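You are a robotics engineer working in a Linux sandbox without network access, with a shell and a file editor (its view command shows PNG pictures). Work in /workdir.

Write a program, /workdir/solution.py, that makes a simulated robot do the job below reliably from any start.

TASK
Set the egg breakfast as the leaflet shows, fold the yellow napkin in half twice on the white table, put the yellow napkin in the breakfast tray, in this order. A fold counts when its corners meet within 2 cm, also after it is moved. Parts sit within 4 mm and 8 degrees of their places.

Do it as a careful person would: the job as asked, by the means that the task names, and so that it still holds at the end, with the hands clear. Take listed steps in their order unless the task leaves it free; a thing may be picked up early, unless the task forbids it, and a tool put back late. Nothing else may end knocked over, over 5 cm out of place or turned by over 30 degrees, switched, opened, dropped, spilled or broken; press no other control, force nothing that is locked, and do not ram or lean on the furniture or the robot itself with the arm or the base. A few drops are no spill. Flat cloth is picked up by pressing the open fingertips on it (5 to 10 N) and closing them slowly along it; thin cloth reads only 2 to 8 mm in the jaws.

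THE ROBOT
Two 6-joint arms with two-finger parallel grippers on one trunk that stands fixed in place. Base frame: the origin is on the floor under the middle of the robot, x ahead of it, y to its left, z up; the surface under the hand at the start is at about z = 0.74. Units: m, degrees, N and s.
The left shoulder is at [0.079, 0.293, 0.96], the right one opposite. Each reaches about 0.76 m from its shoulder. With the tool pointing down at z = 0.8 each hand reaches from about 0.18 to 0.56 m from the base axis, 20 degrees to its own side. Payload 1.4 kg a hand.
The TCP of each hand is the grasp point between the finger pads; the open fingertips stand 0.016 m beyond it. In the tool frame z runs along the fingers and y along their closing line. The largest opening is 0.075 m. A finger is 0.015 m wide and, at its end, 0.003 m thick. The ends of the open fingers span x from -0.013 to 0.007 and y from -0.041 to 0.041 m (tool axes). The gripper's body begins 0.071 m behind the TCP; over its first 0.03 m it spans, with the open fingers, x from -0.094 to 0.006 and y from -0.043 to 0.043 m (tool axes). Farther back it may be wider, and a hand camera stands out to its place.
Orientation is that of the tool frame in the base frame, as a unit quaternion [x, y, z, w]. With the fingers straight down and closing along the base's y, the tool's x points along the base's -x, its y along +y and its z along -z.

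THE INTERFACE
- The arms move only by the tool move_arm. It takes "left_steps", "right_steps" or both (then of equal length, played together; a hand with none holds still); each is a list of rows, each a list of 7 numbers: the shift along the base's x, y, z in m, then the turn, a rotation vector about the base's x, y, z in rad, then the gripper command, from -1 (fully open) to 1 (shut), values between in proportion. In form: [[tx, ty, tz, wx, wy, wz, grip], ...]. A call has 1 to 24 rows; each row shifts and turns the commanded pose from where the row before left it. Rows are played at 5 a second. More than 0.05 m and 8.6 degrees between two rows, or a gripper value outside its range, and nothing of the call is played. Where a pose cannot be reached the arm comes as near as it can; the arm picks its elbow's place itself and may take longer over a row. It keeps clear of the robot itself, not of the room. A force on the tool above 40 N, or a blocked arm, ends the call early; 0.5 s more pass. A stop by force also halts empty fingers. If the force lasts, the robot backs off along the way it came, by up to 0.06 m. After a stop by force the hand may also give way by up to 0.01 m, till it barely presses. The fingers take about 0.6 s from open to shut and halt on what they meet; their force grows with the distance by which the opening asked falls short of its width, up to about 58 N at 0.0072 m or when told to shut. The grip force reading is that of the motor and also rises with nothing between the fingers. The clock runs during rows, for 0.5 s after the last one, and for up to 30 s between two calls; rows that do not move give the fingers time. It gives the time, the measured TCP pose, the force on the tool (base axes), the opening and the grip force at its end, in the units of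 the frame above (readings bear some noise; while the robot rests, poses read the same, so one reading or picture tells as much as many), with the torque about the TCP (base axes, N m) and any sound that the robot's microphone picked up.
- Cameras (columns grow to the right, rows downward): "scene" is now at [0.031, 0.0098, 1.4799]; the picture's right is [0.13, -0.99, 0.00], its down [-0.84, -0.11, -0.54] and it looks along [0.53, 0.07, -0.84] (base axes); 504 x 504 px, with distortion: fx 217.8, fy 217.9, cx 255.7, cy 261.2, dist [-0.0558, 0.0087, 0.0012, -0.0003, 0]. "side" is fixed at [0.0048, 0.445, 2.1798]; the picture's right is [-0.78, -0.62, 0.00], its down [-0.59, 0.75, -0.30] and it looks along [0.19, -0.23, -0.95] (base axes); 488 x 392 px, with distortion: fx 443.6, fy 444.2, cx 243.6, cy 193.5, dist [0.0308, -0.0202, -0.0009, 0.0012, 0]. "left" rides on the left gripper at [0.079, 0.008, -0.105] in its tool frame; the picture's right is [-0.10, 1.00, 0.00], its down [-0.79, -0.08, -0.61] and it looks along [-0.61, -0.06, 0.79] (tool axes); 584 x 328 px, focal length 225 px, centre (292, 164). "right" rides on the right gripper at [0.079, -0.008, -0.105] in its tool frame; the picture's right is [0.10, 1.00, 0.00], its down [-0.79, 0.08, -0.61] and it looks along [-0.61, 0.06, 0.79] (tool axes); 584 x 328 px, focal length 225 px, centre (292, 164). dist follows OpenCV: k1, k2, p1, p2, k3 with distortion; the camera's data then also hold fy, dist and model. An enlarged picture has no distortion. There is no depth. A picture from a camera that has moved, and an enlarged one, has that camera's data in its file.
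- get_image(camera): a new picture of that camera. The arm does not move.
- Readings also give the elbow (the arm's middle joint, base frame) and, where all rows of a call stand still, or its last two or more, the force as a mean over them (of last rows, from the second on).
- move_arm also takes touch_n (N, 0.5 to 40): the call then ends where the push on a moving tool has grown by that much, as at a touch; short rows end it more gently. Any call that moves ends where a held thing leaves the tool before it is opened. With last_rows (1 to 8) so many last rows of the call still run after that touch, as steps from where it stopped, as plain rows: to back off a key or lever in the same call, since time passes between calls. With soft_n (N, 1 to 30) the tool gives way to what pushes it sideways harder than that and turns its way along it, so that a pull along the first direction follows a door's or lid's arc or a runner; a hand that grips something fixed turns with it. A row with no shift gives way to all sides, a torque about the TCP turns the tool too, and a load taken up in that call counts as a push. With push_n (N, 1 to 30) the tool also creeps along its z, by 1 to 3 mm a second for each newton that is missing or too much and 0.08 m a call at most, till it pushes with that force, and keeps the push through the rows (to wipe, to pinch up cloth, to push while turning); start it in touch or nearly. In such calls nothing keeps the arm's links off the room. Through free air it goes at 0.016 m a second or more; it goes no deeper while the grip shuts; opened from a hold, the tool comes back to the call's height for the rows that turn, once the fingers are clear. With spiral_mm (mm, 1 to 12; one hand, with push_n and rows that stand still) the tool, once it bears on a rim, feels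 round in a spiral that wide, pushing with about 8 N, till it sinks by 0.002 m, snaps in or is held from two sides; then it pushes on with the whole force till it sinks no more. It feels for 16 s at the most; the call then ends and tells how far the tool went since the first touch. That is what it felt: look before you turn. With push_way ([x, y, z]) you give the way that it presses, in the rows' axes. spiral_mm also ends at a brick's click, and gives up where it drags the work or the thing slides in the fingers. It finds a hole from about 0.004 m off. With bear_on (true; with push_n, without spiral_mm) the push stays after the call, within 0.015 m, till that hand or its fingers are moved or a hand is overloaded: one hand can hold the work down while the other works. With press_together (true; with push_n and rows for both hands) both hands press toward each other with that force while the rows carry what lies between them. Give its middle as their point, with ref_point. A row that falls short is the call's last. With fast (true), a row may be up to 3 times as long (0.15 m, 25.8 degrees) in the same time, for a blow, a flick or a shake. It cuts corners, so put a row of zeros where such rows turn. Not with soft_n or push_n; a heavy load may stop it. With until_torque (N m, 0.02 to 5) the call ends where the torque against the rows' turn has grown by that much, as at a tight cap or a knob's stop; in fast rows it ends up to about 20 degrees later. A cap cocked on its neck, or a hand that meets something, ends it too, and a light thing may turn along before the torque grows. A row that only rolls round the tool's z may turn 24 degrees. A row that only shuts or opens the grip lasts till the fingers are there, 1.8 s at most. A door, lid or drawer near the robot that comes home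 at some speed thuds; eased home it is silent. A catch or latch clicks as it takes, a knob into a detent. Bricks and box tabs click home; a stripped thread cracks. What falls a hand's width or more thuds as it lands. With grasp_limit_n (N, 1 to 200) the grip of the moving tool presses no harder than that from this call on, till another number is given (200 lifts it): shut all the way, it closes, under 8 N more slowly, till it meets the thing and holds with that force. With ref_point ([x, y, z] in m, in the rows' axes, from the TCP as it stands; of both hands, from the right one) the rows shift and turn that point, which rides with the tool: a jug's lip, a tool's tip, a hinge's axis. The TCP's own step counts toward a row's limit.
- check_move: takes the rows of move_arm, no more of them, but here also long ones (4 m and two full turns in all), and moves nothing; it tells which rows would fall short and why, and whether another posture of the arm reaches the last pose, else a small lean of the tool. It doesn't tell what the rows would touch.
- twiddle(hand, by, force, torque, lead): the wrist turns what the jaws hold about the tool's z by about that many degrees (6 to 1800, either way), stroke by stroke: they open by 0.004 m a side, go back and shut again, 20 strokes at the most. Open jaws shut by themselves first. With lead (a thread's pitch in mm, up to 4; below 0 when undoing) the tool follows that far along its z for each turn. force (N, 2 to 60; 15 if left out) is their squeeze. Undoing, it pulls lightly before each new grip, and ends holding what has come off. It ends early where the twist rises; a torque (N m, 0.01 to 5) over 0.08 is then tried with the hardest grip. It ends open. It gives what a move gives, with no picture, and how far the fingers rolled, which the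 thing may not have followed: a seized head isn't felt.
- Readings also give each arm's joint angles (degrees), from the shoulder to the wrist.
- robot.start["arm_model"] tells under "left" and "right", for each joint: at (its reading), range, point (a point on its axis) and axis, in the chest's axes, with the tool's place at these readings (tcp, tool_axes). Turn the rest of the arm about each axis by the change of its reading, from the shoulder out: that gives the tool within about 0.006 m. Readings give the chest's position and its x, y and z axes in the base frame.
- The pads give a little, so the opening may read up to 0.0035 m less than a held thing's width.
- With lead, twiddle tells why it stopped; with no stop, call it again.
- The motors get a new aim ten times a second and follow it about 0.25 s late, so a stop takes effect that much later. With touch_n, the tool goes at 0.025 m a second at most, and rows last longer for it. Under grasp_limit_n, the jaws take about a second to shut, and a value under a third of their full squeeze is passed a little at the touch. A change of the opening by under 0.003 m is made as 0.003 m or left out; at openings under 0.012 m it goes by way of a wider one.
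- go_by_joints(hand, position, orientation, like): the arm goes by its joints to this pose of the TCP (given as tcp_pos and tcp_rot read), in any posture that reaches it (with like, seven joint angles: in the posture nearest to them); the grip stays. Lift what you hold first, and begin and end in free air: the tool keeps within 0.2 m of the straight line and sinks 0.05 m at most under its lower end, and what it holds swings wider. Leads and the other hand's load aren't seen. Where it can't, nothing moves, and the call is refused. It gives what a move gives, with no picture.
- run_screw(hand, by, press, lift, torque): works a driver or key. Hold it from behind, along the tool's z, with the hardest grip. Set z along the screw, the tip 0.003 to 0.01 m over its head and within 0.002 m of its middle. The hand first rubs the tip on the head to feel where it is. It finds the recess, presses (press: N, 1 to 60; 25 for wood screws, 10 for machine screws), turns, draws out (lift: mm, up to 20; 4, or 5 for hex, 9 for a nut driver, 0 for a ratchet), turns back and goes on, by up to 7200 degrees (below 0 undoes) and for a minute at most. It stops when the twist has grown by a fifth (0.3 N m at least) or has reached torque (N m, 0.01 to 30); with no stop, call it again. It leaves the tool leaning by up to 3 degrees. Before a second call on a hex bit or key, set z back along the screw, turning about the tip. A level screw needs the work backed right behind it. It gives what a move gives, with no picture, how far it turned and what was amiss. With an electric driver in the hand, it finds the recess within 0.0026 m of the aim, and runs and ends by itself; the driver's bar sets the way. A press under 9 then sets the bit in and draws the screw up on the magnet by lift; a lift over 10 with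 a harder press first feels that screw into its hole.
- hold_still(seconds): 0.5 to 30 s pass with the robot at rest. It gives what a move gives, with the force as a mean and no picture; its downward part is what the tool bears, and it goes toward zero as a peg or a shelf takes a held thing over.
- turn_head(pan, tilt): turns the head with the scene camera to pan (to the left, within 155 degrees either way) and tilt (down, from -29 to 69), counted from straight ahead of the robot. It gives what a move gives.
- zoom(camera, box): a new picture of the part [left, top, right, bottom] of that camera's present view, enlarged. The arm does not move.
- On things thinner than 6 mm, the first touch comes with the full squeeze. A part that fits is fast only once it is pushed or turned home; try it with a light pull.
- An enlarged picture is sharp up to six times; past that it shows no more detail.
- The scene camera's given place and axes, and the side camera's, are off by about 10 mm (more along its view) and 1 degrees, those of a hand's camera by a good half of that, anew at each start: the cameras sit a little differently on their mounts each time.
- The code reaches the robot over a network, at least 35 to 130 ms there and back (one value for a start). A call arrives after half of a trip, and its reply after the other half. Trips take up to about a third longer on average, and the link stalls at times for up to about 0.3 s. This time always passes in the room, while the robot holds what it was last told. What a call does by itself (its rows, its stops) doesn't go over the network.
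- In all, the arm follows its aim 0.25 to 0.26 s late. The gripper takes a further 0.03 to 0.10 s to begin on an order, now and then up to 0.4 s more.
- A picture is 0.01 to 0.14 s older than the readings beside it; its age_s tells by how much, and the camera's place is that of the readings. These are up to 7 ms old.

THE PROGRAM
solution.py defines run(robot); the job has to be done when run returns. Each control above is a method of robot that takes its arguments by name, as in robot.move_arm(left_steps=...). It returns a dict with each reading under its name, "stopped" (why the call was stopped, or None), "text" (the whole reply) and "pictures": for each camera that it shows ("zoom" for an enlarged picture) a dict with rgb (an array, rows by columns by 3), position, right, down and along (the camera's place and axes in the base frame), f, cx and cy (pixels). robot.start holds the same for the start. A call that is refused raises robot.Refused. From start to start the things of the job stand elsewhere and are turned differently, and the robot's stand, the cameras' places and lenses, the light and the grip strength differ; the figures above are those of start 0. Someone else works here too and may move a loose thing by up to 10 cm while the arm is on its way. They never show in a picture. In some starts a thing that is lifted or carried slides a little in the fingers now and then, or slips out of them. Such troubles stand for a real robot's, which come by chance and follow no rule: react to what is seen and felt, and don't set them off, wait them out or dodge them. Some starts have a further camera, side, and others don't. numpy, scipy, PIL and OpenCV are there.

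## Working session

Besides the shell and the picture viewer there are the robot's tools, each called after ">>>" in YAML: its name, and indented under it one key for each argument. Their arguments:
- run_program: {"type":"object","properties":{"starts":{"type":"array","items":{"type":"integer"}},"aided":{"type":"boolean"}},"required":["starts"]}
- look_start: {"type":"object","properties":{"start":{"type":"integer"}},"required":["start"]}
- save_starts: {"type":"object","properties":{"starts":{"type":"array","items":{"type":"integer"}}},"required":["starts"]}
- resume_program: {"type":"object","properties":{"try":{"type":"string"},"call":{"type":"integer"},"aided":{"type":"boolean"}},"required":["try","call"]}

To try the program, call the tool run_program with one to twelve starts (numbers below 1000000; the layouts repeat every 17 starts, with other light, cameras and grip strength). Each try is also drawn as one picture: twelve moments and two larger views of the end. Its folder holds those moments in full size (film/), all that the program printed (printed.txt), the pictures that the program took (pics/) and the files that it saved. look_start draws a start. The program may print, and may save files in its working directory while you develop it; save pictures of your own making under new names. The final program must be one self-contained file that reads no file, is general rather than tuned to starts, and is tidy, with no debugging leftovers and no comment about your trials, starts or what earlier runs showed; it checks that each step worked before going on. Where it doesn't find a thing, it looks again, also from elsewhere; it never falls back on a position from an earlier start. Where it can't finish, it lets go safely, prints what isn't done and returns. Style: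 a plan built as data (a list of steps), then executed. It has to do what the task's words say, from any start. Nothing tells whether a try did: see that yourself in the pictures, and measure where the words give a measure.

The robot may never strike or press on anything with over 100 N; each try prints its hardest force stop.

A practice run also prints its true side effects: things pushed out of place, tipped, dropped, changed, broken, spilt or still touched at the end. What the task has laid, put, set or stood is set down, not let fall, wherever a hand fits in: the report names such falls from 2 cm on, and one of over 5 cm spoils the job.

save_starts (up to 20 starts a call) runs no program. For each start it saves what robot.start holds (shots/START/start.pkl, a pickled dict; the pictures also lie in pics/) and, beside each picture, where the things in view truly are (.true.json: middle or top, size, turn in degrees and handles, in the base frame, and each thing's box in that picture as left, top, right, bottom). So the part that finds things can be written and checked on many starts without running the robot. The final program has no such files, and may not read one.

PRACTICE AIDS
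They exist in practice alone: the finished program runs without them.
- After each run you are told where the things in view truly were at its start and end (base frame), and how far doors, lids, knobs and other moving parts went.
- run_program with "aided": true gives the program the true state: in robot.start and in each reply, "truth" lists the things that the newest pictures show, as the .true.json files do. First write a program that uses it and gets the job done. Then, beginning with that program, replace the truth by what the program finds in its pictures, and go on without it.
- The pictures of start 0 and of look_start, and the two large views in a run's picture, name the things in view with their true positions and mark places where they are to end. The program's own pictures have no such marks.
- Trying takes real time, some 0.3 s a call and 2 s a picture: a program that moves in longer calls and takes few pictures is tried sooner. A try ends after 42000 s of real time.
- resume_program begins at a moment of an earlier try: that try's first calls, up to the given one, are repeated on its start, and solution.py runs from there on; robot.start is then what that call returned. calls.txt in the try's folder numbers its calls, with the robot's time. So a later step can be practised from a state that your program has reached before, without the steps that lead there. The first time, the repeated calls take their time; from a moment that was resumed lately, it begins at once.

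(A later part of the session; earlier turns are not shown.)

```bash
cd /workdir && cat src/x_parts.py; sed -n 1,110p src/p2*.py; cat tmp/fake.py | head -80
```

```text
def ring(k): return Seat(pose([TRAY.RINGS[k][0],TRAY.RING_Y,6*MM]),RING,7*MM)
def bowl(k): return Seat(pose([TRAY.RINGS[k][0],TRAY.RING_Y,32.3*MM]),BOWL,19*MM)
def job(egg=14):
    return [Part('egg cup',CUP,30,ring(0)),Part('egg cup',CUP,30,ring(3)),Part('salt shaker',SALT,30,ring(1)),Part('pepper shaker',PEPPER,30,ring(2)),
      Part('brown boiled egg',BROWN_EGG,egg,bowl(0)),Part('white boiled egg',WHITE_EGG,egg,bowl(3)),Part('wooden egg spoon',SPOON,25,Seat(pose([0,.0788,.016]),SLOT))]
def nearest_truth(robot,part):
    return min(robot.truth[part.name],key=lambda t:norm(np.array(t['centre'])-part.middle))
def tilt_of(T): return np.arccos(np.clip(T[2,2],-1,1))/DEG
def versus(robot,c,part):
    """estimate and truth in the tray frame"""
    if part.pose is None: return 'none'
    t=nearest_truth(robot,part); tr=apply(inv(true_pose(robot.truth['breakfast tray'][0])),t['centre']); es=apply(inv(c.belief.tray),part.middle)
    return f"err{mm(es-tr).tolist()} tilt {tilt_of(part.pose):.0f}/{t['tilt']}"
def in_seat(robot,part):
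    goal=apply(true_pose(robot.truth['breakfast tray'][0])@part.seat.pose,part.shape.middle); t=min(robot.truth[part.name],key=lambda t:norm(np.array(t['centre'])-goal))
    return mm((np.array(t['centre'])-goal)@true_pose(robot.truth['breakfast tray'][0])[:3,:3]).tolist(),t['tilt'],round(wrap((t['yaw']-robot.truth['breakfast tray'][0]['yaw'])*DEG)/DEG)
def spy(robot,c,S):
    robot.data=[]; look=c.belief.look; R=c.body.right; S.fits=[]; S.label=''
    def keep(*k):
        p=look(*k); robot.data.append(dict(call=len(robot.log)-1,label=S.label,camera=p.pose,tool=R.pose,gap=R.gap,tray=c.belief.tray,parts=[(q.name,q.pose,q.placed) for q in S.parts],truth=dict(robot.truth),hand=bool(k) and k[0] is not None,load0=R.load and R.load.pose,anchor=S.anchor,
          arms={a.side:(a.pose,a.gap) for a in c.body.arms},side=k[0].side if k and k[0] is not None else 'scene')); return p
    c.belief.look=keep; g=globals(); lk=g['likelier']
    def lk1(f,a,b):
        def f1(x): r=f(x); S.fits.append(r); return r
        S.fits=[]; r=lk(f1,a,b); S.fits=S.fits[-2:] if len(S.fits)<=2 else [S.fits[0],S.fits[-1]]; return r
    seek0=g['seek']
    def seek1(*a,**k):
        f=seek0(*a,**k)
        if S.label.startswith(('inspect','check')): S.fits.append(f)
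        return f
    g['seek']=seek1; g['likelier']=lk1; see=c.belief.see_tray
    def see1(*a): S.trayfit=see(*a); return S.trayfit
    c.belief.see_tray=see1
    def wrap_(name):
        f=getattr(S,name)
        def h(part,*a,**k):
            S.fits=[]; S.trayfit=None; S.label=name+' '+part.name; n=len(robot.data)
            try: return f(part,*a,**k)
            finally:
                if len(robot.data)>n: robot.data[-1].update(result=part.pose,load=R.load and R.load.pose,part=part.name,fit=S.fits[-1].pose if S.fits else None,traypose=S.trayfit and S.trayfit.pose,after=c.belief.tray)
                more=''
                if name=='sight' and part.pose is not None and R.load:
                    sh,tu=part.shape.miss(part.pose,c.belief.tray@part.seat.pose); more=f'off{mm(-sh@c.belief.tray[:3,:3]).tolist()} {norm(tu)/DEG:.0f}d held{mm(apply(R.load.pose,part.shape.waist)).tolist()} true{in_seat(robot,part)[0]}'
                if name=='follow' and part.pose is not None: more=f'tool{mm(apply(inv(R.pose),apply(part.pose,part.shape.waist))).tolist()}'
                robot.say(' ',name,[round(x.support,2) for x in S.fits],'T%.2f'%S.trayfit.support if S.trayfit else '',versus(robot,c,part),more)
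        setattr(S,name,h)
    for n in ('inspect','follow','sight','check'): wrap_(n)
    def note(name):
        f=getattr(S,name)
        def h(part,*a,**k):
            if name=='attempt':
                if time.time()-robot.t0>getattr(robot.__dict__.get('cap'),'real',1e9): raise KeyboardInterrupt
                robot.say('==',part.name)
            try: r=f(part,*a,**k)
            except Trouble as e:
                if name in ('attempt',): robot.say('TROUBLE',e,in_seat(robot,part))
                raise
            if name=='pick': robot.say('picked gap',mm(R.gap),'tilt',round(tilt_of(R.pose@pose(rotation=rot(np.pi*X)))),'q',(R.q/DEG).round().astype(int).tolist(),'place q',(R.joints(r[0])/DEG).round().astype(int).tolist(),'' if r[1] else 'VIA')
            elif name=='attempt': robot.say('RESULT',part.name,part.sits,*in_seat(robot,part),'tray',robot.truth['breakfast tray'][0]['centre'][:2])
            return r
        setattr(S,name,h)
    for n in ('pick','attempt'): note(n)
    ins=S.insert; jd=S.judge
    def insert(part,aim,bias):
        h=ins(part,aim,bias); robot.say('  insert',mm(bias),'high',mm(h),*in_seat(robot,part)); return h
    def judge(part,pics):
        v=jd(part,pics); robot.say('  judge',part.name[:6],round(v,2),(motion(inv(c.belief.tray@part.seat.pose)@part.pose,part.shape.middle)*[1e3,1e3,1e3,57,57,57]).round(1).tolist(),*in_seat(robot,part)); return v
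    S.insert=insert; S.judge=judge
    survey0=S.survey
    def survey():
        S.label='survey'; survey0()
        robot.say('survey',len(S.views),[None if p.pose is None else 'S' if p.sits else (int(1e3*norm(np.array(nearest_truth(robot,p)['centre'])-p.middle)),int(tilt_of(p.pose))) for p in S.parts])
    S.survey=survey
def true_part(t,shape): return held_at(np.array(t['centre']),rot(t['yaw']*DEG*Z)@rot(t['tilt']*DEG*Y),shape.middle)

# ---------------------------------------------------------------- pictures and outline fitting

class Picture:
    """An undistorted picture.  Its channels are log brightness, log red/blue and log red/green."""

    def __init__(self, data):
        self.rgb = data['rgb']
        self.size = np.array(self.rgb.shape[1::-1])
        self.pose = self.placed(data)
        self.f, self.centre = data['f'], np.array([data['cx'], data['cy']]) - 0.5
        log = np.log(cv2.GaussianBlur(self.rgb.astype(np.float32), (0, 0), 0.7) + 12)
        self.channels = np.dstack([log.mean(2), log[..., 0] - log[..., 2], log[..., 0] - log[..., 1]])
        self.blocked, self.blurred = np.zeros(self.rgb.shape[:2], np.uint8), {}

    @staticmethod
    def placed(data):
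        """The camera's pose as the robot gives it."""
        axes = np.array([data['right'], data['down'], data['along']]).T
        return pose(data['position'], Rotation.from_matrix(axes).as_matrix())

    def copy(self):
        other = copy.copy(self)
        other.blocked = self.blocked.copy()
        return other

    @property
    def eye(self):
        return self.pose[:3, 3]

    def depth(self, points):
        return (points - self.eye) @ self.pose[:3, 2]

    def project(self, points):
        C = (points - self.eye) @ self.pose[:3, :3]
        return C[..., :2] / np.maximum(C[..., 2:], 1e-3) * self.f + self.centre

    def onto(self, pixels, z):
        """Where the pixels' rays meet the level plane at height z."""
        flat = (np.asarray(pixels, float) - self.centre) / self.f
        rays = flat @ self.pose[:3, :2].T + self.pose[:3, 2]
        return self.eye + rays * ((z - self.eye[2]) / rays[..., 2:])

    def scale(self, point):
        """Pixels to the metre at a point."""
        return self.f / max(float(self.depth(point)), 0.08)

    def slopes(self, blur):
        """The steps of the channels to the right and downwards, at a scale of so many pixels."""
        blur = 0.8 * 1.4 ** round(np.log(max(blur / 0.8, 1)) / np.log(1.4))
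        if blur not in self.blurred:
            smooth = cv2.GaussianBlur(self.channels, (0, 0), np.sqrt(blur ** 2 - 0.49))
            self.blurred[blur] = [np.gradient(smooth, axis=axis) * np.float32(blur / 0.8) for axis in (1, 0)]
        return self.blurred[blur]

    def white(self):
        """The channels of the white table, which is most of what is bright at its height."""
        pixels = self.project(lattice(np.arange(0.3, 0.66, 0.01)[:, None] * X + TABLE * Z,
                                      np.arange(-0.7, 0.3, 0.01)[:, None] * Y))
        values = sample(self.channels, pixels[None, self.shows(pixels)])[0]
        values = values[values[:, 1] <= np.percentile(values[:, 1], 20) + 0.3]
        return np.median(values[values[:, 0] >= np.median(values[:, 0])], axis=0)

    def shows(self, pixels, border=3):
        inside = ((pixels > border) & (pixels < self.size - 1 - border)).all(-1)
        at = np.clip(pixels, 0, self.size - 1).astype(int)
        return inside & (self.blocked[at[..., 1], at[..., 0]] == 0)

    def block(self, points, grow=2):
        """Rules out the part of the picture that a convex body covers."""
        points = points[self.depth(points) > 0.01]
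        if len(points) > 2:
            hull = cv2.convexHull(np.clip(self.project(points), -3e4, 3e4).astype(np.int32))
            cv2.fillConvexPoly(self.blocked, hull, 1)
            cv2.polylines(self.blocked, [hull], True, 1, 2 * int(grow) + 1)


def sample(image, pixels):
    pixels = pixels.astype(np.float32)
    return cv2.remap(image, pixels[..., 0], pixels[..., 1], cv2.INTER_LINEAR, borderMode=cv2.BORDER_REPLICATE)


# Edges run so that the body is on their left as the camera sees it.  An edge detector gets the steps
# of the channels across an edge, from the body outwards, and tells how much each looks like its edge.

def any_edge(step):
    return (step[..., 0] / 0.035) ** 2 + (step[..., 1] / 0.03) ** 2


def lit_edge(step):
    return (np.minimum(step[..., 0], -0.3 * step[..., 0]) / 0.03) ** 2


def dark_edge(step):
    return (np.maximum(step[..., 0], 0) / 0.08) ** 2


def gated(step, colour_change):
    """Edges count as far as the colour changes across them in the expected way."""
    return np.clip(5 * uniform_filter1d(colour_change, 5, axis=-1), 0, 1) ** 2 * any_edge(step)


def wood_edge(step):
    return gated(step, (0.17 * step[..., 1] - step[..., 2]) / 0.11)


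def blue_edge(step):
    return gated(step, step[..., 1] / 0.3)


# dry run with a fake robot: ideal kinematics, no pictures
import sys
exec(open('src/off.py').read()); exec(open('src/dev.py').read()); exec(open('src/x_cloth.py').read()); exec(open('src/x_face.py').read()); exec(open('src/x_cone.py').read()); exec(open('src/x_two.py').read()); exec(open('src/x_fold.py').read()); exec(open('src/x_f2.py').read()); exec(open('src/x_f3.py').read()); exec(open(sys.argv[1]).read())
import os
class Fake:
    class Refused(Exception): pass
    def __init__(s,i):
        s.start=pickle.load(open(f'shots/{i}/start.pkl','rb')); tr=json.load(open(f'shots/{i}/pics/000_scene.true.json')); s.start['truth']=tr if isinstance(tr,list) else tr['things']
        s.T={a:pose(s.start[a+'_tcp_pos'],Rotation.from_quat(s.start[a+'_tcp_rot']).as_matrix()) for a in ('left','right')}; s.t=0
    def move_arm(s,left_steps=(),right_steps=(),**k):
        r=dict(stopped=None,text='')
        for a,rows in (('left',left_steps),('right',right_steps)):
            for w in rows: s.T[a]=nudge(np.array(w[:6]),s.T[a][:3,3])@s.T[a]
            r.update({a+'_tcp_pos':s.T[a][:3,3],a+'_tcp_rot':Rotation.from_matrix(s.T[a][:3,:3]).as_quat(),a+'_finger_gap':.002,a+'_wrist_force':[0,0,0],a+'_gripper_force':0})
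        s.t+=.2*max(len(left_steps),len(right_steps))+.5; r['t']=s.t
        return r
def setup(robot,sides):
    c=Cell(robot); c.belief.put_tray(true_pose(robot.truth['breakfast tray'][0])); c.park(*c.body.arms); return c
def shot(*a): pass
Arm.give=lambda s,q:np.zeros(6)
Belief.look=lambda *a:None
FAKE=True
Arm.learn=lambda s,b:None
Arm.FRICTION=Arm.FRICTION*1e-3
for i in map(int,sys.argv[2:]):
    f=Fake(i); os.chdir('tmp'); run(f); os.chdir('..'); print(i,open('tmp/log.txt').read()[-int(os.environ.get('N',300)):])
```

```bash
cd /workdir && cat tmp/stg.py tmp/late.py tmp/lab.py | head -60; python3 tmp/stg.py 023 2>&1 | head -50
```

```text
import re,glob,sys,pickle,numpy as np
def stages(d):
    out=[]
    for l in open(d+'/log.txt'):
        m=re.search(r'^\[(\d+) .*?\] +([A-Za-z0-9 ]+?) (\[\[.*?\]\])',l)
        if m:
            try: K=np.array(eval(m.group(3)))
            except: continue
            if K.shape==(4,3): out.append((m.group(2),int(m.group(1)),K))
    return out
def get(S,lab,n=0):
    h=[s for s in S if s[0]==lab]; return h[n] if len(h)>n else None
import sys,re,numpy as np,itertools
for s in sys.argv[2:]:
    L=open(f'runs/{sys.argv[1]}_start{s}/log.txt').read().split('\n'); print('==',s,L[0].split(']')[-1]); on=False
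    for l in L:
        m=re.search(r'\] {5}([A-Za-z0-9 ]+) (\[\[.*?\]\])',l)
        if m:
            K=np.array(eval(m[2])); on|=m[1]=='FOLD 1'
            if on and m[1] not in('top','nearly','over','over bed','half laid','at edge'):
                if m[1]=='FOLD 1' or np.linalg.norm(K[0]-K[2])>200: print('  ',m[1],K[0][:2],K[1][:2],'3-0',K[3]-K[0],'2-1',K[2]-K[1])
                else: print('  ',m[1],K[0],'K1,2,3-K0',*(K[1:]-K[0]),'max',int(max(np.linalg.norm(a-b) for a,b in itertools.combinations(K,2))))
        elif on and re.search(r'\] (expect|twirled|side grip|stuck|!!|carry|bed|fold over)',l): print('    ',re.sub(r'^\[[^]]*\] ','',l)[:150])
# python3 tmp/lab.py RUN scale cols "label1,label2" starts...   scene zooms by label (label:n = n-th such); label+L / label+R = next hand picture
import sys,re,pickle,glob,cv2,numpy as np
run,scale,cols,labels=sys.argv[1],float(sys.argv[2]),int(sys.argv[3]),sys.argv[4].split(','); ims=[]
for s in sys.argv[5:]:
    d=f'runs/{run}_start{s}'; log=pickle.load(open(d+'/log.pkl','rb')); files=sorted(glob.glob(d+'/pics/*.png')); nums=sorted({int(f.split('/')[-1].split('_')[0]) for f in files})
    ks=[k for k,l in enumerate(log) if l[2].get('pictures')]; num=dict(zip(ks,nums)) if len(ks)==len(nums) else dict(zip(ks[::-1],nums[::-1]))
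    lines=open(d+'/log.txt').read().split('\n')
    for lab in labels:
        m=re.match(r'([^:+<]+)(?::(-?\d+))?(?:([+<])([LR])(\d*))?$',lab); name,n,way,hand,skip=m.groups(); n=int(n or 0); skip=int(skip or 0)
        hit=[int(l[1:].split()[0]) for l in lines if re.search(r'\] +'+re.escape(name)+r' \[\[',l)] or [int(l[1:].split()[0]) for l in lines if '] '+name in l]
        im=None
        if len(hit)>max(n,-n-1):
            k=hit[n]; cam='zoom'
            if hand:
                cam=dict(L='left',R='right')[hand]; c=[j for j in ks if cam in log[j][2]['pictures'] and (j>k if way=='+' else j<=k)]; c=c if way=='+' else c[::-1]; k=c[skip] if len(c)>skip else None
            if k in num:
                im=cv2.imread(f'{d}/pics/{num[k]:03d}_{cam}.png')
        if im is None: im=np.zeros((8,8,3),np.uint8)
        else:
            if hand: im=im[:,40:544]
            im=cv2.resize(im,None,fx=scale,fy=scale,interpolation=cv2.INTER_AREA if scale<=1 else cv2.INTER_CUBIC); cv2.putText(im,f'{s} {lab} {num[k]}',(2,12),0,.45,(0,0,255),1)
        ims.append(im)
rows=[ims[i:i+cols] for i in range(0,len(ims),cols)]; w=max(i.shape[1] for i in ims); M=[]
for r in rows:
    R=np.zeros((max(i.shape[0] for i in r),cols*w,3),np.uint8)
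    for k,i in enumerate(r): R[:i.shape[0],k*w:k*w+i.shape[1]]=i
    M.append(R)
cv2.imwrite('tmp/m.png',np.vstack(M))
```

```bash
cd /workdir && python3 tmp/late.py 023 34 35 36 37 38 39 40 43 44 47 48 50 2>&1 | grep -E "^==|FOLD|turned|IN TRAY|bed|gripped|stuck" | cut -c1-150
```

```text
== 34  apex 0.182 0.188 tight 1.0 0.7 mid 0.055 hp 30 False
   FOLD 1 [412 138] [383 482] 3-0 [-3  0  3] 2-1 [-18  -6   0]
     stuck [ -0.6   2.4 -24.6]
   gripped [413 198] [391 538] 3-0 [-2 -1  3] 2-1 [-25  -9   7]
   FOLD 2 [423 187   0] K1,2,3-K0 [ 9 -7 19] [ -7 -21   3] [ 1 -5  1] max 26
   turned [382 468   0] K1,2,3-K0 [-8 -3 16] [-14  18   1] [-4  2  1] max 26
     stuck [ -2.3  -0.5 -23.1]
   gripped [387 534  10] K1,2,3-K0 [ 15 -53   6] [-13  15  12] [-3  2  2] max 73
   IN TRAY [321  86   6] K1,2,3-K0 [ 126 -142    1] [-16   8  19] [-3 -1  8] max 207
     bed [[-97.0, -92.0, 0.0], [33.0, 46.0, 1.0], [-104.0, -109.0, 19.0], [-96.0, -95.0, 8.0]] tray [0.461, -0.024, 0.751]
== 35  apex 0.172 0.175 tight 0.7 1.0 mid 0.055 hp 45 True
   FOLD 1 [441 129] [395 480] 3-0 [-10   1   3] 2-1 [ -3 -13   2]
     stuck [ -0.2   0.2 -26.5]
   gripped [438 189] [398 534] 3-0 [-11   0   3] 2-1 [ -4 -11  -2]
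   FOLD 2 [439 186   0] K1,2,3-K0 [-15   5   0] [-5  1  1] [-6 -3  0] max 15
   turned [377 461   0] K1,2,3-K0 [16 16  0] [4 9 0] [-1  7  1] max 22
     stuck [ -1.6   0.1 -22.8]
   gripped [383 528  15] K1,2,3-K0 [16 18  2] [3 9 3] [-1  6  3] max 24
   IN TRAY [299  60  17] K1,2,3-K0 [12 15  9] [-1  7  4] [-5  5  1] max 21
     bed [[-76.0, -94.0, 11.0], [-92.0, -84.0, 20.0], [-83.0, -96.0, 15.0], [-81.0, -100.0, 12.0]] tray [0.444, -0.028, 0.751]
== 36  apex 0.182 0.188 tight 1.3 0.7 mid 0.067 hp 30 False
   FOLD 1 [408 -24] [401 329] 3-0 [-8 -3  4] 2-1 [-18  -4   6]
   gripped [406  34] [405 387] 3-0 [-8 -3  4] 2-1 [-24  -3   3]
   FOLD 2 [395   9   0] K1,2,3-K0 [2 3 9] [-15   0   1] [-8 -4  1] max 19
   turned [360 293   0] K1,2,3-K0 [11  3  6] [-1 17  1] [-6 11  1] max 19
   gripped [363 379  13] K1,2,3-K0 [9 6 0] [ 0 17  6] [-6 11  5] max 18
   IN TRAY [ 378 -104    6] K1,2,3-K0 [ 5  6 14] [-9 16  6] [-13   8   4] max 20
     bed [[-70.0, -80.0, 0.0], [-75.0, -74.0, 14.0], [-86.0, -87.0, 6.0], [-79.0, -92.0, 4.0]] tray [0.52, -0.158, 0.751]
== 37  apex 0.172 0.175 tight 1.0 1.0 mid 0.067 hp 45 False
   FOLD 1 [417  78] [384 433] 3-0 [-6  3 11] 2-1 [-14  -9   0]
   gripped [413 130] [392 486] 3-0 [-6  3 11] 2-1 [-20  -8  -1]
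   FOLD 2 [412 128   0] K1,2,3-K0 [-2  5 26] [-15   0   7] [-3 -2  8] max 26
   turned [360 422   0] K1,2,3-K0 [ 6  1 24] [ 7 14  5] [-1  3  7] max 24
     stuck [ -1.9  -0.1 -21.7]
   gripped [360 482   8] K1,2,3-K0 [0 4 3] [ 7 16  3] [-1  4  2] max 17
   IN TRAY [355 -37   6] K1,2,3-K0 [1 1 7] [ 0 19  1] [-3  5  3] max 19
     bed [[-66.0, -82.0, 0.0], [-67.0, -81.0, 7.0], [-85.0, -80.0, 1.0], [-71.0, -85.0, 3.0]] tray [0.502, -0.083, 0.751]
== 38  apex 0.172 0.188 tight 1.3 1.0 mid 0.055 hp 60 False
   FOLD 1 [422  94] [390 444] 3-0 [-5 -1  0] 2-1 [-11 -11   3]
     stuck [ -1.4   2.3 -23.6]
   gripped [420 137] [392 486] 3-0 [-5 -1  0] 2-1 [-14 -13  15]
   FOLD 2 [412 106   0] K1,2,3-K0 [-2 -4  6] [-16   0   4] [-4 -7  2] max 16
   turned [324 318   0] K1,2,3-K0 [ 0 10  5] [-5 17  1] [-8  2  1] max 17
== 39  apex 0.182 0.188 tight 0.7 1.0 mid 0.067 hp 60 False
   FOLD 1 [405  30] [387 386] 3-0 [-17  11  11] 2-1 [-13  -8   0]
   gripped [398  82] [394 438] 3-0 [-16  11  11] 2-1 [-14  -6   1]
   FOLD 2 [390  65   0] K1,2,3-K0 [-8 13 17] [-9  3  4] [-11   5   3] max 22
   turned [343 365   0] K1,2,3-K0 [16  6 16] [6 8 4] [8 8 3] max 23
   gripped [351 432  13] K1,2,3-K0 [ 21 -24   0] [ 7 11  3] [7 9 2] max 37
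   IN TRAY [327 -31  21] K1,2,3-K0 [ 153 -127   11] [0 2 1] [1 5 1] max 201
     bed [[-84.0, -95.0, 15.0], [43.0, 58.0, 26.0], [-86.0, -95.0, 16.0], [-89.0, -94.0, 16.0]] tray [0.479, -0.115, 0.751]
== 40  apex 0.182 0.175 tight 1.0 1.3 mid 0.055 hp 30 True
   FOLD 1 [409 -18] [415 337] 3-0 [-8  6  6] 2-1 [ -7 -10   1]
     stuck [ -0.4   4.2 -14.5]
   gripped [417  38] [418 392] 3-0 [-8  6  6] 2-1 [-10  -9  -6]
   FOLD 2 [415  35   0] K1,2,3-K0 [-10  -4   0] [ 14 -11   0] [-12   4   0] max 30
   turned [346 237   0] K1,2,3-K0 [12 45  0] [ 0 -1  1] [ 0 14  0] max 47
== 43  apex 0.182 0.175 tight 1.3 1.3 mid 0.067 hp 30 False
   FOLD 1 [404  43] [406 389] 3-0 [-13  -2   1] 2-1 [-2 -2  4]
     stuck [ -1.5   2.8 -24.6]
   gripped [405  94] [411 441] 3-0 [-13  -2   2] 2-1 [-7 -3  8]
   FOLD 2 [405  96   0] K1,2,3-K0 [  1 -10   3] [  7 -22   1] [-10  -7   1] max 23
   turned [340 287   0] K1,2,3-K0 [11 35  6] [-16  -7   5] [-9 10  2] max 49
== 44  apex 0.172 0.188 tight 0.7 1.3 mid 0.055 hp 45 False
   FOLD 1 [393 -68] [396 286] 3-0 [ 5 -2  0] 2-1 [-1  2  1]
   gripped [387 -14] [401 341] 3-0 [ 5 -1  0] 2-1 [-4  0  5]
   FOLD 2 [387 -17   0] K1,2,3-K0 [11 11 46] [ 1 -2 32] [10 -3  1] max 48
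   turned [376 281   0] K1,2,3-K0 [ 7 -7 45] [-9  5 31] [-6 -8  1] max 46
   gripped [376 339  13] K1,2,3-K0 [-10 -29   6] [-29   3  14] [-5 -7  0] max 38
   IN TRAY [ 392 -130    6] K1,2,3-K0 [ -2 -32  14] [-29  -6  17] [-4 -8  1] max 37
     bed [[-81.0, -80.0, 0.0], [-49.0, -80.0, 14.0], [-73.0, -108.0, 17.0], [-72.0, -83.0, 1.0]] tray [0.525, -0.217, 0.751]
== 47  apex 0.172 0.188 tight 1.0 1.3 mid 0.067 hp 45 False
   FOLD 1 [403  31] [412 386] 3-0 [-4  2  2] 2-1 [-18  -5   2]
   gripped [400  86] [416 442] 3-0 [-4  2  1] 2-1 [-21  -4  -4]
   FOLD 2 [400  83   0] K1,2,3-K0 [ 8 19 29] [17 -3  1] [-3 -2  1] max 36
   turned [339 374   0] K1,2,3-K0 [19 -1 20] [ -6 -17   2] [-2  3  0] max 34
   gripped [339 438  11] K1,2,3-K0 [13  1 -4] [ -6 -13  -2] [-2  3  2] max 23
   IN TRAY [381 -23  14] K1,2,3-K0 [14  0 -4] [  0 -21   4] [-4  0  3] max 26
     bed [[87.0, 82.0, 8.0], [86.0, 68.0, 4.0], [66.0, 83.0, 12.0], [87.0, 86.0, 11.0]] tray [0.41, -0.108, 0.751]
== 48  apex 0.172 0.175 tight 1.3 0.7 mid 0.055 hp 60 True
   FOLD 1 [406  97] [402 451] 3-0 [22 36  1] 2-1 [  7 -21   1]
   gripped [410 137] [408 492] 3-0 [22 36  1] 2-1 [ -1 -22  -3]
   FOLD 2 [412 132   0] K1,2,3-K0 [26 32 25] [33 40  5] [22 37  1] max 52
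   turned [315 311   0] K1,2,3-K0 [41  7 27] [50 -4  6] [42  2  1] max 50
== 50  apex 0.182 0.175 tight 0.7 0.7 mid 0.067 hp 60 False
   FOLD 1 [400 -74] [403 274] 3-0 [-2 -2  2] 2-1 [-12   0   5]
   gripped [398 -10] [408 338] 3-0 [-1 -1  2] 2-1 [-12   3  -5]
   FOLD 2 [385 -39   0] K1,2,3-K0 [-2  8  3] [-16   6   1] [ 0 -2  1] max 17
   turned [340 163   0] K1,2,3-K0 [ 4 11  3] [-5 18  0] [-3  0  1] max 18
```

```bash
cd /workdir && python3 tmp/lab.py 023 0.42 8 "sail,hung,laid half,FOLD 1,FOLD 2,turned,lifted,IN TRAY" 34 36 38 43 && echo ok
```

```text
ok
```

View /workdir/tmp/m.png

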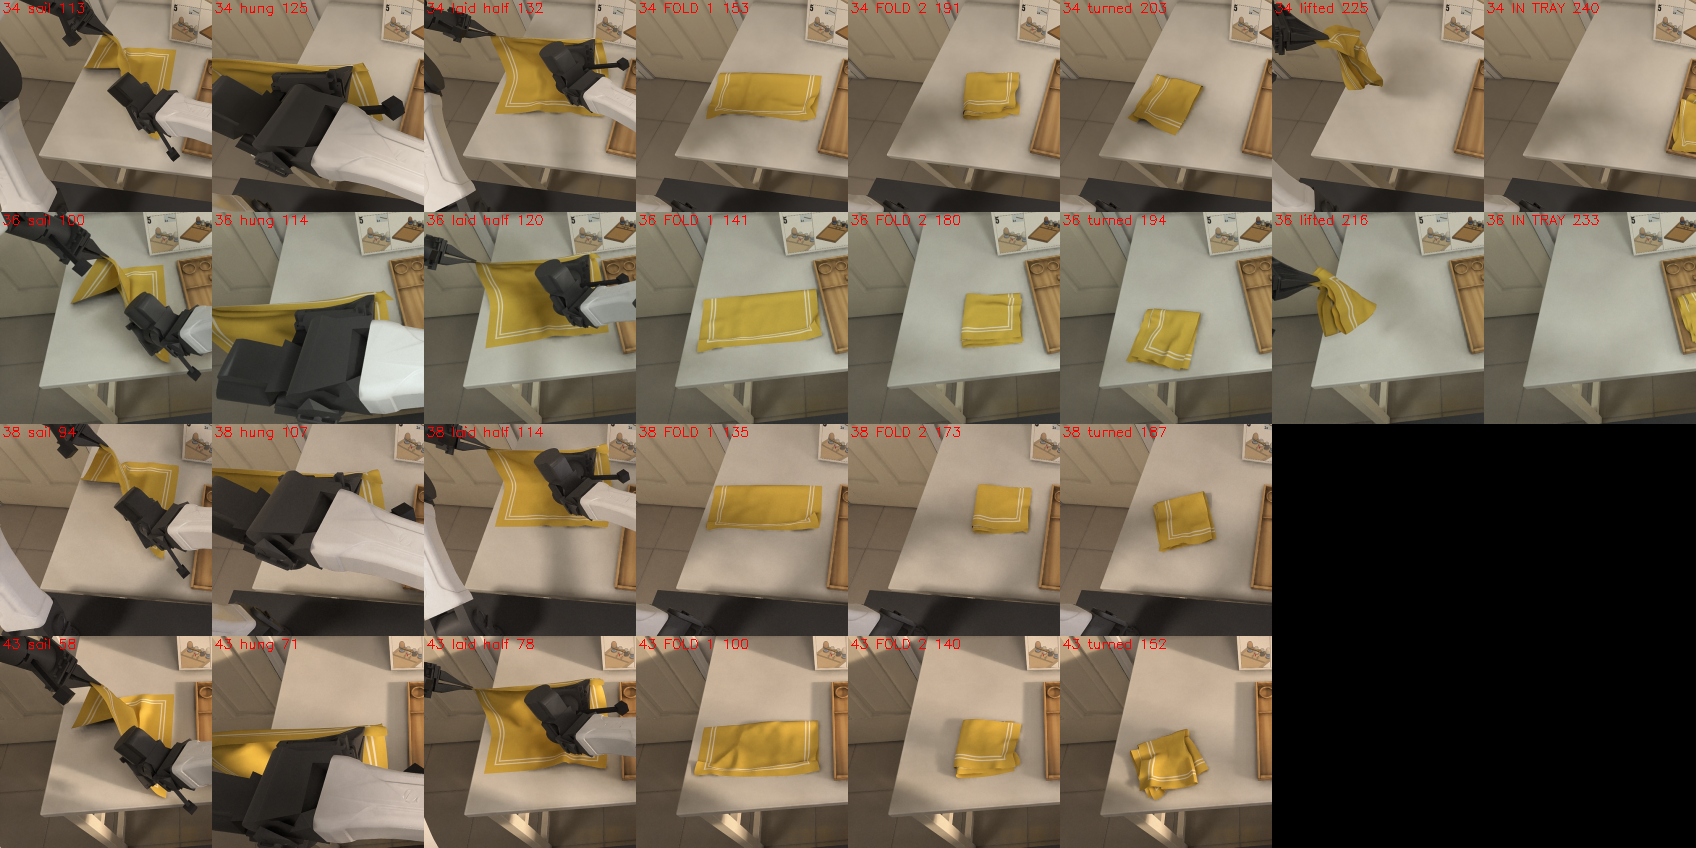

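```bash
cd /workdir && ls -t tmp/*.py | head -12; cat tmp/cv.py; for f in $(ls -t tmp/v*.py | head -4); do echo "## $f"; cat $f; done | cut -c1-330
```

```text
tmp/v7.py
tmp/lab.py
tmp/cv.py
tmp/v6.py
tmp/v5.py
tmp/v4.py
tmp/v3.py
tmp/v2.py
tmp/v1.py
tmp/stg.py
tmp/used.py
tmp/tc.py
exec(open('src/off.py').read()); sys.path.insert(0,'tmp')
from stg import stages,get
import re
XY={0:(256,510),1:(256,510),8:(256,510),2:(306,360),3:(306,460),4:(206,460),11:(206,460),5:(256,410),7:(256,410),12:(256,410),6:(256,360),9:(306,410),10:(306,310),13:(206,410),15:(206,410),14:(256,460),16:(256,310)}
class CRun:
    def __init__(s,run,start):
        s.d=f'runs/{run}_start{start}'; s.r=Replay(s.d); s.D={x['call']:x for x in pickle.load(open(s.d+'/data.pkl','rb'))}; s.S=stages(s.d); s.lines=open(s.d+'/log.txt').read().split('\n'); s.near,s.left=np.array(XY[start%17])*MM
    def cam(s,k): l=s.r.log[k]; return l[1]['camera']
    def pic(s,k):
        p=Picture(list(s.r.reply(k)['pictures'].values())[0]); p.pose=s.D[k]['camera']; return p
    def calls(s,text): return [int(l[1:].split()[0]) for l in s.lines if re.search(r'\] +'+text,l)]
    def after(s,k,cam): return next((j for j in sorted(s.D) if j>k and s.cam(j)==cam),None)
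    def before(s,k,cam): return next((j for j in sorted(s.D)[::-1] if j<=k and s.cam(j)==cam),None)
    def at(s,lab,n=0): h=get(s.S,lab,n); return h and h[1]
STARTS=(34,35,36,37,38,39,40,43,44,47,48,50)
def mm(v): return np.round(np.asarray(v)*1000,1)
## tmp/v7.py
sys_argv=__import__('sys').argv; sys_argv.append('x'); exec(open('tmp/v6.py').read())
def overhang(o,near,ways,left):
    out,side=ways; p=o.picture
    band=o.around(near,.07)&(np.abs(o.points[:,1]-left+.016)<.012)&(np.abs((o.points-near)@out)<.025)&o.open
    offset=np.percentile(o.points[band]@out,75)
    i=o.tip(near,out+side,.05); ray=o.points[i]-p.eye; P=p.eye+ray*(offset-p.eye@out)/(ray@out)
    y=left+np.hypot(P[1]-left,P[2]-TABLE)*np.sign(P[1]-left)
    return P,P+side*(y-P[1])/side[1]
END=np.array([1,0,16])*MM; rows=[]; rowsR=[]
for s in STARTS:
    r=CRun('023',s); r.w=whites(r); K=lambda k:r.D[k]['K']; left=r.left+.008; out=[]
    g=r.calls(r'touched \[0. 1')[0]; ks=[x[1] for x in r.S if x[0]=='at edge']
    k=r.before(g,'left'); T=K(k); e=unit((T[2]-T[3])*[1,1,0]); f=np.cross(e,Z)
    try: P,C=overhang(outline(r,k),T[2]+.005*X,(-f,e),left)
    except (Trouble,IndexError): P=C=T[2]
    if 0: out+=['K2',I(P-T[2]),'true z',I(T[2,2]-TABLE),'over',I(T[2,1]-left),I(C[1]-left)]
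    kg=r.at('gripped'); G=apply(r.D[kg]['arms'][0],END); miss=float(re.search(r'miss ([-0-9.]+)',[l for l in r.lines if 'touched [0. 1' in l][0])[1])*MM; G[1]-=miss
    hold=np.array([(C-G)@f,(C-G)@e]); kb=r.after(r.at('came back'),'left'); low=outline(r,kb).corner(K(kb)[1],(-X,Y)); kp=r.at('placed'); Gp=apply(r.D[kp]['arms'][0],END); F=K(r.at('FOLD 1'))
    Tg=K(kg); holdT=(Tg[2]-apply(r.D[kg]['arms'][0],END))@np.c_[f,e]
    out+=[r.lines[0].split('apex')[1][:30],'hold',I(hold),I(holdT),'G-low',I((Gp-low)[:2]),'Gz',I(Gp[2]-TABLE),'K2-K1 placed',I(K(kp)[2]-K(kp)[1]),'final',I(F[2]-F[1]),'K1 moved',I((F[1]-K(kb)[1])[:2])]
    if s!=48: rows.append(np.r_[(F[2]-F[1])[:2]-((Gp-low)[:2]+hold),(F[2]-F[1])[:2]-((Gp-K(kp)[1])[:2]+holdT),(F[2]-F[1])[:2]-((Gp-low)[:2]),(F[2]-F[1])[:2]])
    # R inset
    kh=r.after(r.at('hung'),'right'); o=outline(r,kh); Tt=r.D[kh]['arms'][1]; eye=apply(inv(Tt),o.picture.eye); flat_=np.c_[(o.pixels-o.picture.centre)/o.picture.f,np.ones(len(o.pixels))]@(inv(Tt)@o.picture.pose)[:3,:3].T
    Q=eye+flat_*((.012-eye[2])/flat_[:,2:]); sel=(np.abs(Q[:,1]-.002)<.01)&(Q[:,0]<.08); ins=Q[sel,0].max()
    kb=r.after(r.at('came back'),'right'); low=outline(r,kb).corner(K(kb)[0],(-X,-Y)); Gp=apply(r.D[kp]['arms'][1],END); holdT=K(r.at('both'))[3]-apply(r.D[r.at('both')]['arms'][1],END); insT=np.sqrt(norm(holdT)**2-.02**2)
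    out+=['R inset',I(ins),I(insT),I(((F[3]-F[0])-(Gp-low))[:2])]
    if s!=48: rowsR.append(np.r_[(F[3]-F[0])[:2]-((Gp-low)[:2]-[0,ins]),(F[3]-F[0])[:2]-((Gp-K(kp)[0])[:2]-[0,insT]),(F[3]-F[0])[:2]-(Gp-low)[:2],(F[3]-F[0])[:2]])
    for nm,lab,i in ():
        if r.at(lab):
            k=r.after(max(j for j in ks if j<r.at(lab)),'left'); T=K(k); yaw=heading(T[1]-T[0])-np.pi/2 if nm=='strip' else -20*DEG; f=level(yaw); e=np.cross(Z,f)
            try: P,C=overhang(outline(r,k,2*MM),T[i].mean(0),(-f,e),left); out+=[nm,I(P-np.r_[T[i,0].min(),T[i,1].max(),T[i,2].min()]),I(C[1]-left)]
            except (Trouble,IndexError): out+=[nm,'X']
    print(s,*[str(x).replace(' ','') for x in out])
for R_ in (rows,rowsR): R_=np.array(R_)*1e3; print('vision, truth, nohold, raw: mean',R_.mean(0).round(1),'sd',R_.std(0,ddof=1).round(1))
## tmp/v6.py
exec(open('tmp/cv.py').read())
def whites(r):
    w={}
    for k,l in enumerate(r.r.log):
        if k and l[2].get('pictures') and l[1]['camera'] not in w: w[l[1]['camera']]=Picture(list(r.r.reply(k)['pictures'].values())[0]).white()
    return w
def outline(r,k,h=MM):
    p=r.pic(k); cam=r.cam(k)
    if cam!='scene':
        j=int(cam=='right')
        for hull in Fingers(r.D[k]['gaps'][j]).hulls(): p.block(apply(r.D[k]['arms'][j],hull),3)
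    return Outline(p,r.w[cam],h)
def I(v): return mm(v).round().astype(int).tolist()
def err(f,true):
    try: return I((f()-true)[...,:2])
    except Trouble as e: return 'X'
if __name__=='__main__' and len(sys.argv)<2:
  for s in STARTS:
    r=CRun('023',s); r.w=whites(r); K=lambda k:r.D[k]['K']; k=r.at('start'); o=outline(r,k); Q=o.square(); out=[I((Q-K(k))[:,:2])]
    out+=['edges',mm(table_edge(o.picture,r.w['scene'],Q[2],Y,.4*X,.15)-r.left),mm(-table_edge(o.picture,r.w['scene'],Q[2],-X,-.4*Y,.15)-r.near)]
    k=r.at('sail'); out+=['sail',err(lambda:outline(r,k,3*MM).corner(K(k)[3]+.01*X,(-X,-Y)),K(k)[3])]
    k=r.at('laid half'); out+=['half']
    for j,i,ways in ((k,1,(-X,Y)),(k,0,(-X,-Y)),(r.after(k,'left'),1,(-X,Y)),(r.after(k,'right'),0,(-X,-Y))): out+=[err(lambda:outline(r,j).corner(K(j)[i]+.01*X,ways),K(j)[i])]
    k=r.at('came back'); out+=['back']
    for j,i,ways in ((r.after(k,'left'),1,(-X,Y)),(r.after(k,'right'),0,(-X,-Y))): out+=[err(lambda:outline(r,j).corner(K(j)[i]+.01*X,ways),K(j)[i])]
    print(s,*out); out=[]
    k=r.at('FOLD 1'); Q=outline(r,k,2*MM).square(); T=K(k); out+=['strip',I((Q[2]-[T[1:3,0].min(),T[1:3,1].max(),0])[:2]),I((Q[3]-[T[[0,3],0].min(),T[[0,3],1].min(),0])[:2]),I([norm(Q[i]-Q[i-1]) for i in range(4)])]
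    for lab in ('top','over','nearly'):
        k=r.at(lab); k=k if lab=='top' else r.after(k,'left'); T=K(k); B=np.array([T[[0,3],0].min(),T[[0,3],1].min(),TABLE]); out+=[lab,err(lambda:outline(r,k,2*MM).corner(B+.005*X,(-X,-Y),.03),B)]
    k=r.at('FOLD 2')
    if k: Q=outline(r,k,3*MM).square(); T=K(k); out+=['packet',I((Q[3]-T.min(0))[:2]),I([norm(Q[i]-Q[i-1]) for i in range(4)])]
    print('   ',*out)
## tmp/v5.py
exec(open('tmp/cv.py').read())
# brightest pictures with napkin over all cloth runs
out=[]
for d in sorted(glob.glob('runs/02[0-3]_start*')):
    fs=sorted(glob.glob(d+'/pics/*_left.png')+glob.glob(d+'/pics/*_right.png')+glob.glob(d+'/pics/*_zoom.png'))[8::3]; best=(0,None)
    for f in fs:
        im=cv2.imread(f)[::4,::4].astype(int); n=((im[...,1]>=250)&(im[...,2]>=250)&(im[...,0]<200)).sum()
        best=max(best,(n,f),key=first)
    out.append(best)
ims=[]
for n,f in sorted(out,key=first)[::-1][:10]:
    p=load(f); c=p.channels; g=c[...,1]-c[...,2]; print(n,f)
    im=cv2.applyColorMap(np.clip(g*255/1.0,0,255).astype(np.uint8),cv2.COLORMAP_JET)[...,::-1]
    ims+=[cv2.resize(i,(400,int(400*i.shape[0]/i.shape[1])),interpolation=cv2.INTER_AREA) for i in (p.rgb,im)]
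grid(ims,4,scale=.8)
## tmp/v4.py
exec(open('tmp/cv.py').read())
ims=[]
for s in STARTS:
    r=CRun('023',s); k=r.at('IN TRAY')
    for l in r.lines:
        if re.search(r'\] (carry|reach|bed)',l): print(s,re.sub(r'^\[[^]]*\] ','',l)[:130])
    if k: ims+=[r.pic(j).rgb for j in (r.at('turned'),k-1)]
    for j in r.calls('dragged'):
        a=[x for x in r.S if x[1]<j][-1]; b=[x for x in r.S if x[1]>j][0]; l=[l for l in r.lines if l.startswith(f'[{j} ') and 'dragged' in l][0]
        if s<39: print('   ',a[0],b[0],l.split('dragged')[1][:45],(b[2]-a[2])[[2,3]].tolist())
grid(ims,6,scale=.6)
```

```bash
cd /workdir && python3 tmp/v7.py 2>&1 | cut -c1-260; grep -n "class Fingers" -A32 src/p3*.py | head -50; grep -n "class Tray" -A14 src/p3*.py; grep -n "class Backdrop" -A12 src/p3*.py
```

```text
34 0.1820.188tight1.00.7mid hold [-17,19] [-19,18] G-low [16,-18] Gz 12 K2-K1placed [-3,0,21] final [-18,-6,0] K1moved [0,1] Rinset 40 30 [-17,-30]
35 0.1720.175tight0.71.0mid hold [-19,12] [-22,13] G-low [17,-17] Gz 10 K2-K1placed [6,-8,16] final [-3,-13,2] K1moved [-5,0] Rinset 45 40 [-30,-42]
36 0.1820.188tight1.30.7mid hold [-23,19] [-19,16] G-low [15,-21] Gz 14 K2-K1placed [-8,-3,23] final [-18,-4,6] K1moved [1,1] Rinset 35 32 [-21,-31]
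37 0.1720.175tight1.01.0mid hold [-16,17] [-19,18] G-low [13,-22] Gz 12 K2-K1placed [-5,-6,21] final [-14,-9,0] K1moved [-2,0] Rinset 35 33 [-22,-24]
38 0.1720.188tight1.31.0mid hold [-18,14] [-17,14] G-low [14,-18] Gz 10 K2-K1placed [-2,-8,16] final [-11,-11,3] K1moved [0,1] Rinset 40 39 [-18,-37]
39 0.1820.188tight0.71.0mid hold [-14,16] [-18,20] G-low [6,-23] Gz 9 K2-K1placed [-5,-6,17] final [-13,-8,0] K1moved [-4,0] Rinset 33 30 [-29,-17]
40 0.1820.175tight1.01.3mid hold [-28,17] [-18,16] G-low [24,-21] Gz 12 K2-K1placed [5,-9,20] final [-7,-10,1] K1moved [-3,0] Rinset 45 34 [-24,-36]
43 0.1820.175tight1.31.3mid hold [-28,16] [-20,14] G-low [22,-13] Gz 12 K2-K1placed [7,-2,19] final [-2,-2,4] K1moved [0,0] Rinset 40 34 [-34,-35]
44 0.1720.188tight0.71.3mid hold [-25,17] [-21,16] G-low [23,-16] Gz 13 K2-K1placed [1,-2,25] final [-1,2,1] K1moved [-4,2] Rinset 49 44 [-17,-44]
47 0.1720.188tight1.01.3mid hold [-22,7] [-20,15] G-low [22,-9] Gz 12 K2-K1placed [-7,-1,21] final [-18,-5,2] K1moved [2,3] Rinset 40 36 [-24,-33]
48 0.1720.175tight1.30.7mid hold [-24,-6] [-23,22] G-low [35,-28] Gz 14 K2-K1placed [17,-20,23] final [7,-21,1] K1moved [-1,0] Rinset 42 34 [10,4]
50 0.1820.175tight0.70.7mid hold [-26,19] [-18,20] G-low [19,-17] Gz 11 K2-K1placed [-5,1,22] final [-12,0,5] K1moved [-1,0] Rinset 50 43 [-24,-41]
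vision, truth, nohold, raw: mean [ -6.4  -3.9  -4.9  -3.1 -27.9  11.8 -10.6  -6. ] sd [7.2 2.8 5.2 4.5 6.3 5.  6.5 4.7]
vision, truth, nohold, raw: mean [-23.6   7.3 -19.2  -2.6 -23.6 -33.7  -6.5   1.2] sd [5.5 4.1 5.  2.7 5.5 8.  5.9 4.2]
276:class Fingers:
277-    """The outline of the fingers as the hand's own camera sees it, in the tool frame."""
278-    BACK = np.array([[6, 2.66, 15.5], [5.4, 7.58, -9.8], [5.6, 22.03, -45]]) * MM
279-    FRONT = np.array([[-6.8, -0.3, 13], [-41, 2.2, -20]]) * MM
280-    HULL = np.array([[7, 0, 16], [7, 3, 16], [-5, 0, 16], [-13, 0, 8], [-42, 0, -20], [7, 7.6, -10]]) * MM
281-    ROOT = np.array([[7, 0, -10], [7, 7.6, -10], [-32, 0, -10], [7, 23, -45], [7, 0, -70], [7, 25, -70],
282-                     [-94, 0, -60], [-94, 23, -70], [-42, 0, -20]]) * MM
283-    PALM = box(-94, 7, -44, 44, -100, -61) * MM
284-
285-    def __init__(self, gap):
286-        self.gap = gap
287-
288-    def both(self, points):
289-        return [(points + self.gap / 2 * Y) * [1, side, 1] for side in (-1, 1)]
290-
291-    def hulls(self):
292-        return self.both(self.HULL) + self.both(self.ROOT) + [self.PALM]
293-
294-    def edges(self, eye, f):
295-        found = []
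296-        for side, (tip, knee, root), front in zip((-1, 1), self.both(self.BACK), self.both(self.FRONT)):
297-            end = np.array([6 * MM, side * (self.gap / 2 + 1.5 * MM), 16 * MM])
298-            edges = np.vstack([segment(root, knee, 18)[3:-1], segment(knee, tip, 10)[1:-1],
299-                               segment(end + side * 0.5 * MM * Y, end - side * 0.5 * MM * Y, 3), segment(*front, 14)])
300-            found.append(edges if side > 0 else backwards(edges))
301-        return [(np.vstack(found), dark_edge)]
302-
19:class Tray:
20-    """The breakfast tray: y runs towards its row of rings, and z from its underside."""
21-    HALF, HEIGHT, FLOOR, WALL = np.array([120, 172]) * MM, 22 * MM, 6 * MM, 8 * MM
22-    RING_Y, RING_TOP, RING_WALL, ROUND, SEAM = 133.8 * MM, 12 * MM, 4 * MM, 2 * MM, 6.6 * MM
23-    RINGS = [(-84 * MM, 19.7 * MM), (-27 * MM, 16.7 * MM), (27 * MM, 16.7 * MM), (84 * MM, 19.7 * MM)]
24-    FITTINGS = np.array([[0, 50, 0, 112, 56, 14], [19, 68, 0, 25, 90, 21], [0, 110, 0, 108, 158, 12]]) * MM
25-    BLOCKS = np.array([[-111, 111, 49.5, 54.3], [17.6, 26, 68, 89], [-26, -17.6, 68, 89]]) * MM
26-    BED = np.array([0, -57, 6]) * MM
27-
28-    def distances(self, points):
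29-        """How far points lie from the tray's walls and fittings, and over its floor."""
30-        folded = np.c_[np.abs(points[:, 0]), points[:, 1:]]
31-        out = (np.abs(points[:, :2]) - self.HALF).max(1)
32-        wall = np.hypot(np.maximum(np.abs(out + self.WALL / 2) - self.WALL / 2, 0), np.maximum(points[:, 2] - self.HEIGHT, 0))
33-        fittings = outside(folded[:, None], self.FITTINGS[:, :3], self.FITTINGS[:, 3:]).min(1)
228:class Backdrop:
229-    """The leaning wall behind which the leaflet stands."""
230-
231-    def distance(self, points):
232-        return 0.2 * points[..., 2] - points[..., 0]
233-
234-
235-class Sunk:
236-    """A shape of which only the part above a height can be seen."""
237-
238-    def __init__(self, shape, depth):
239-        self.shape, self.depth = shape, depth
240-        self.middle, self.distance = shape.middle, shape.distance
```

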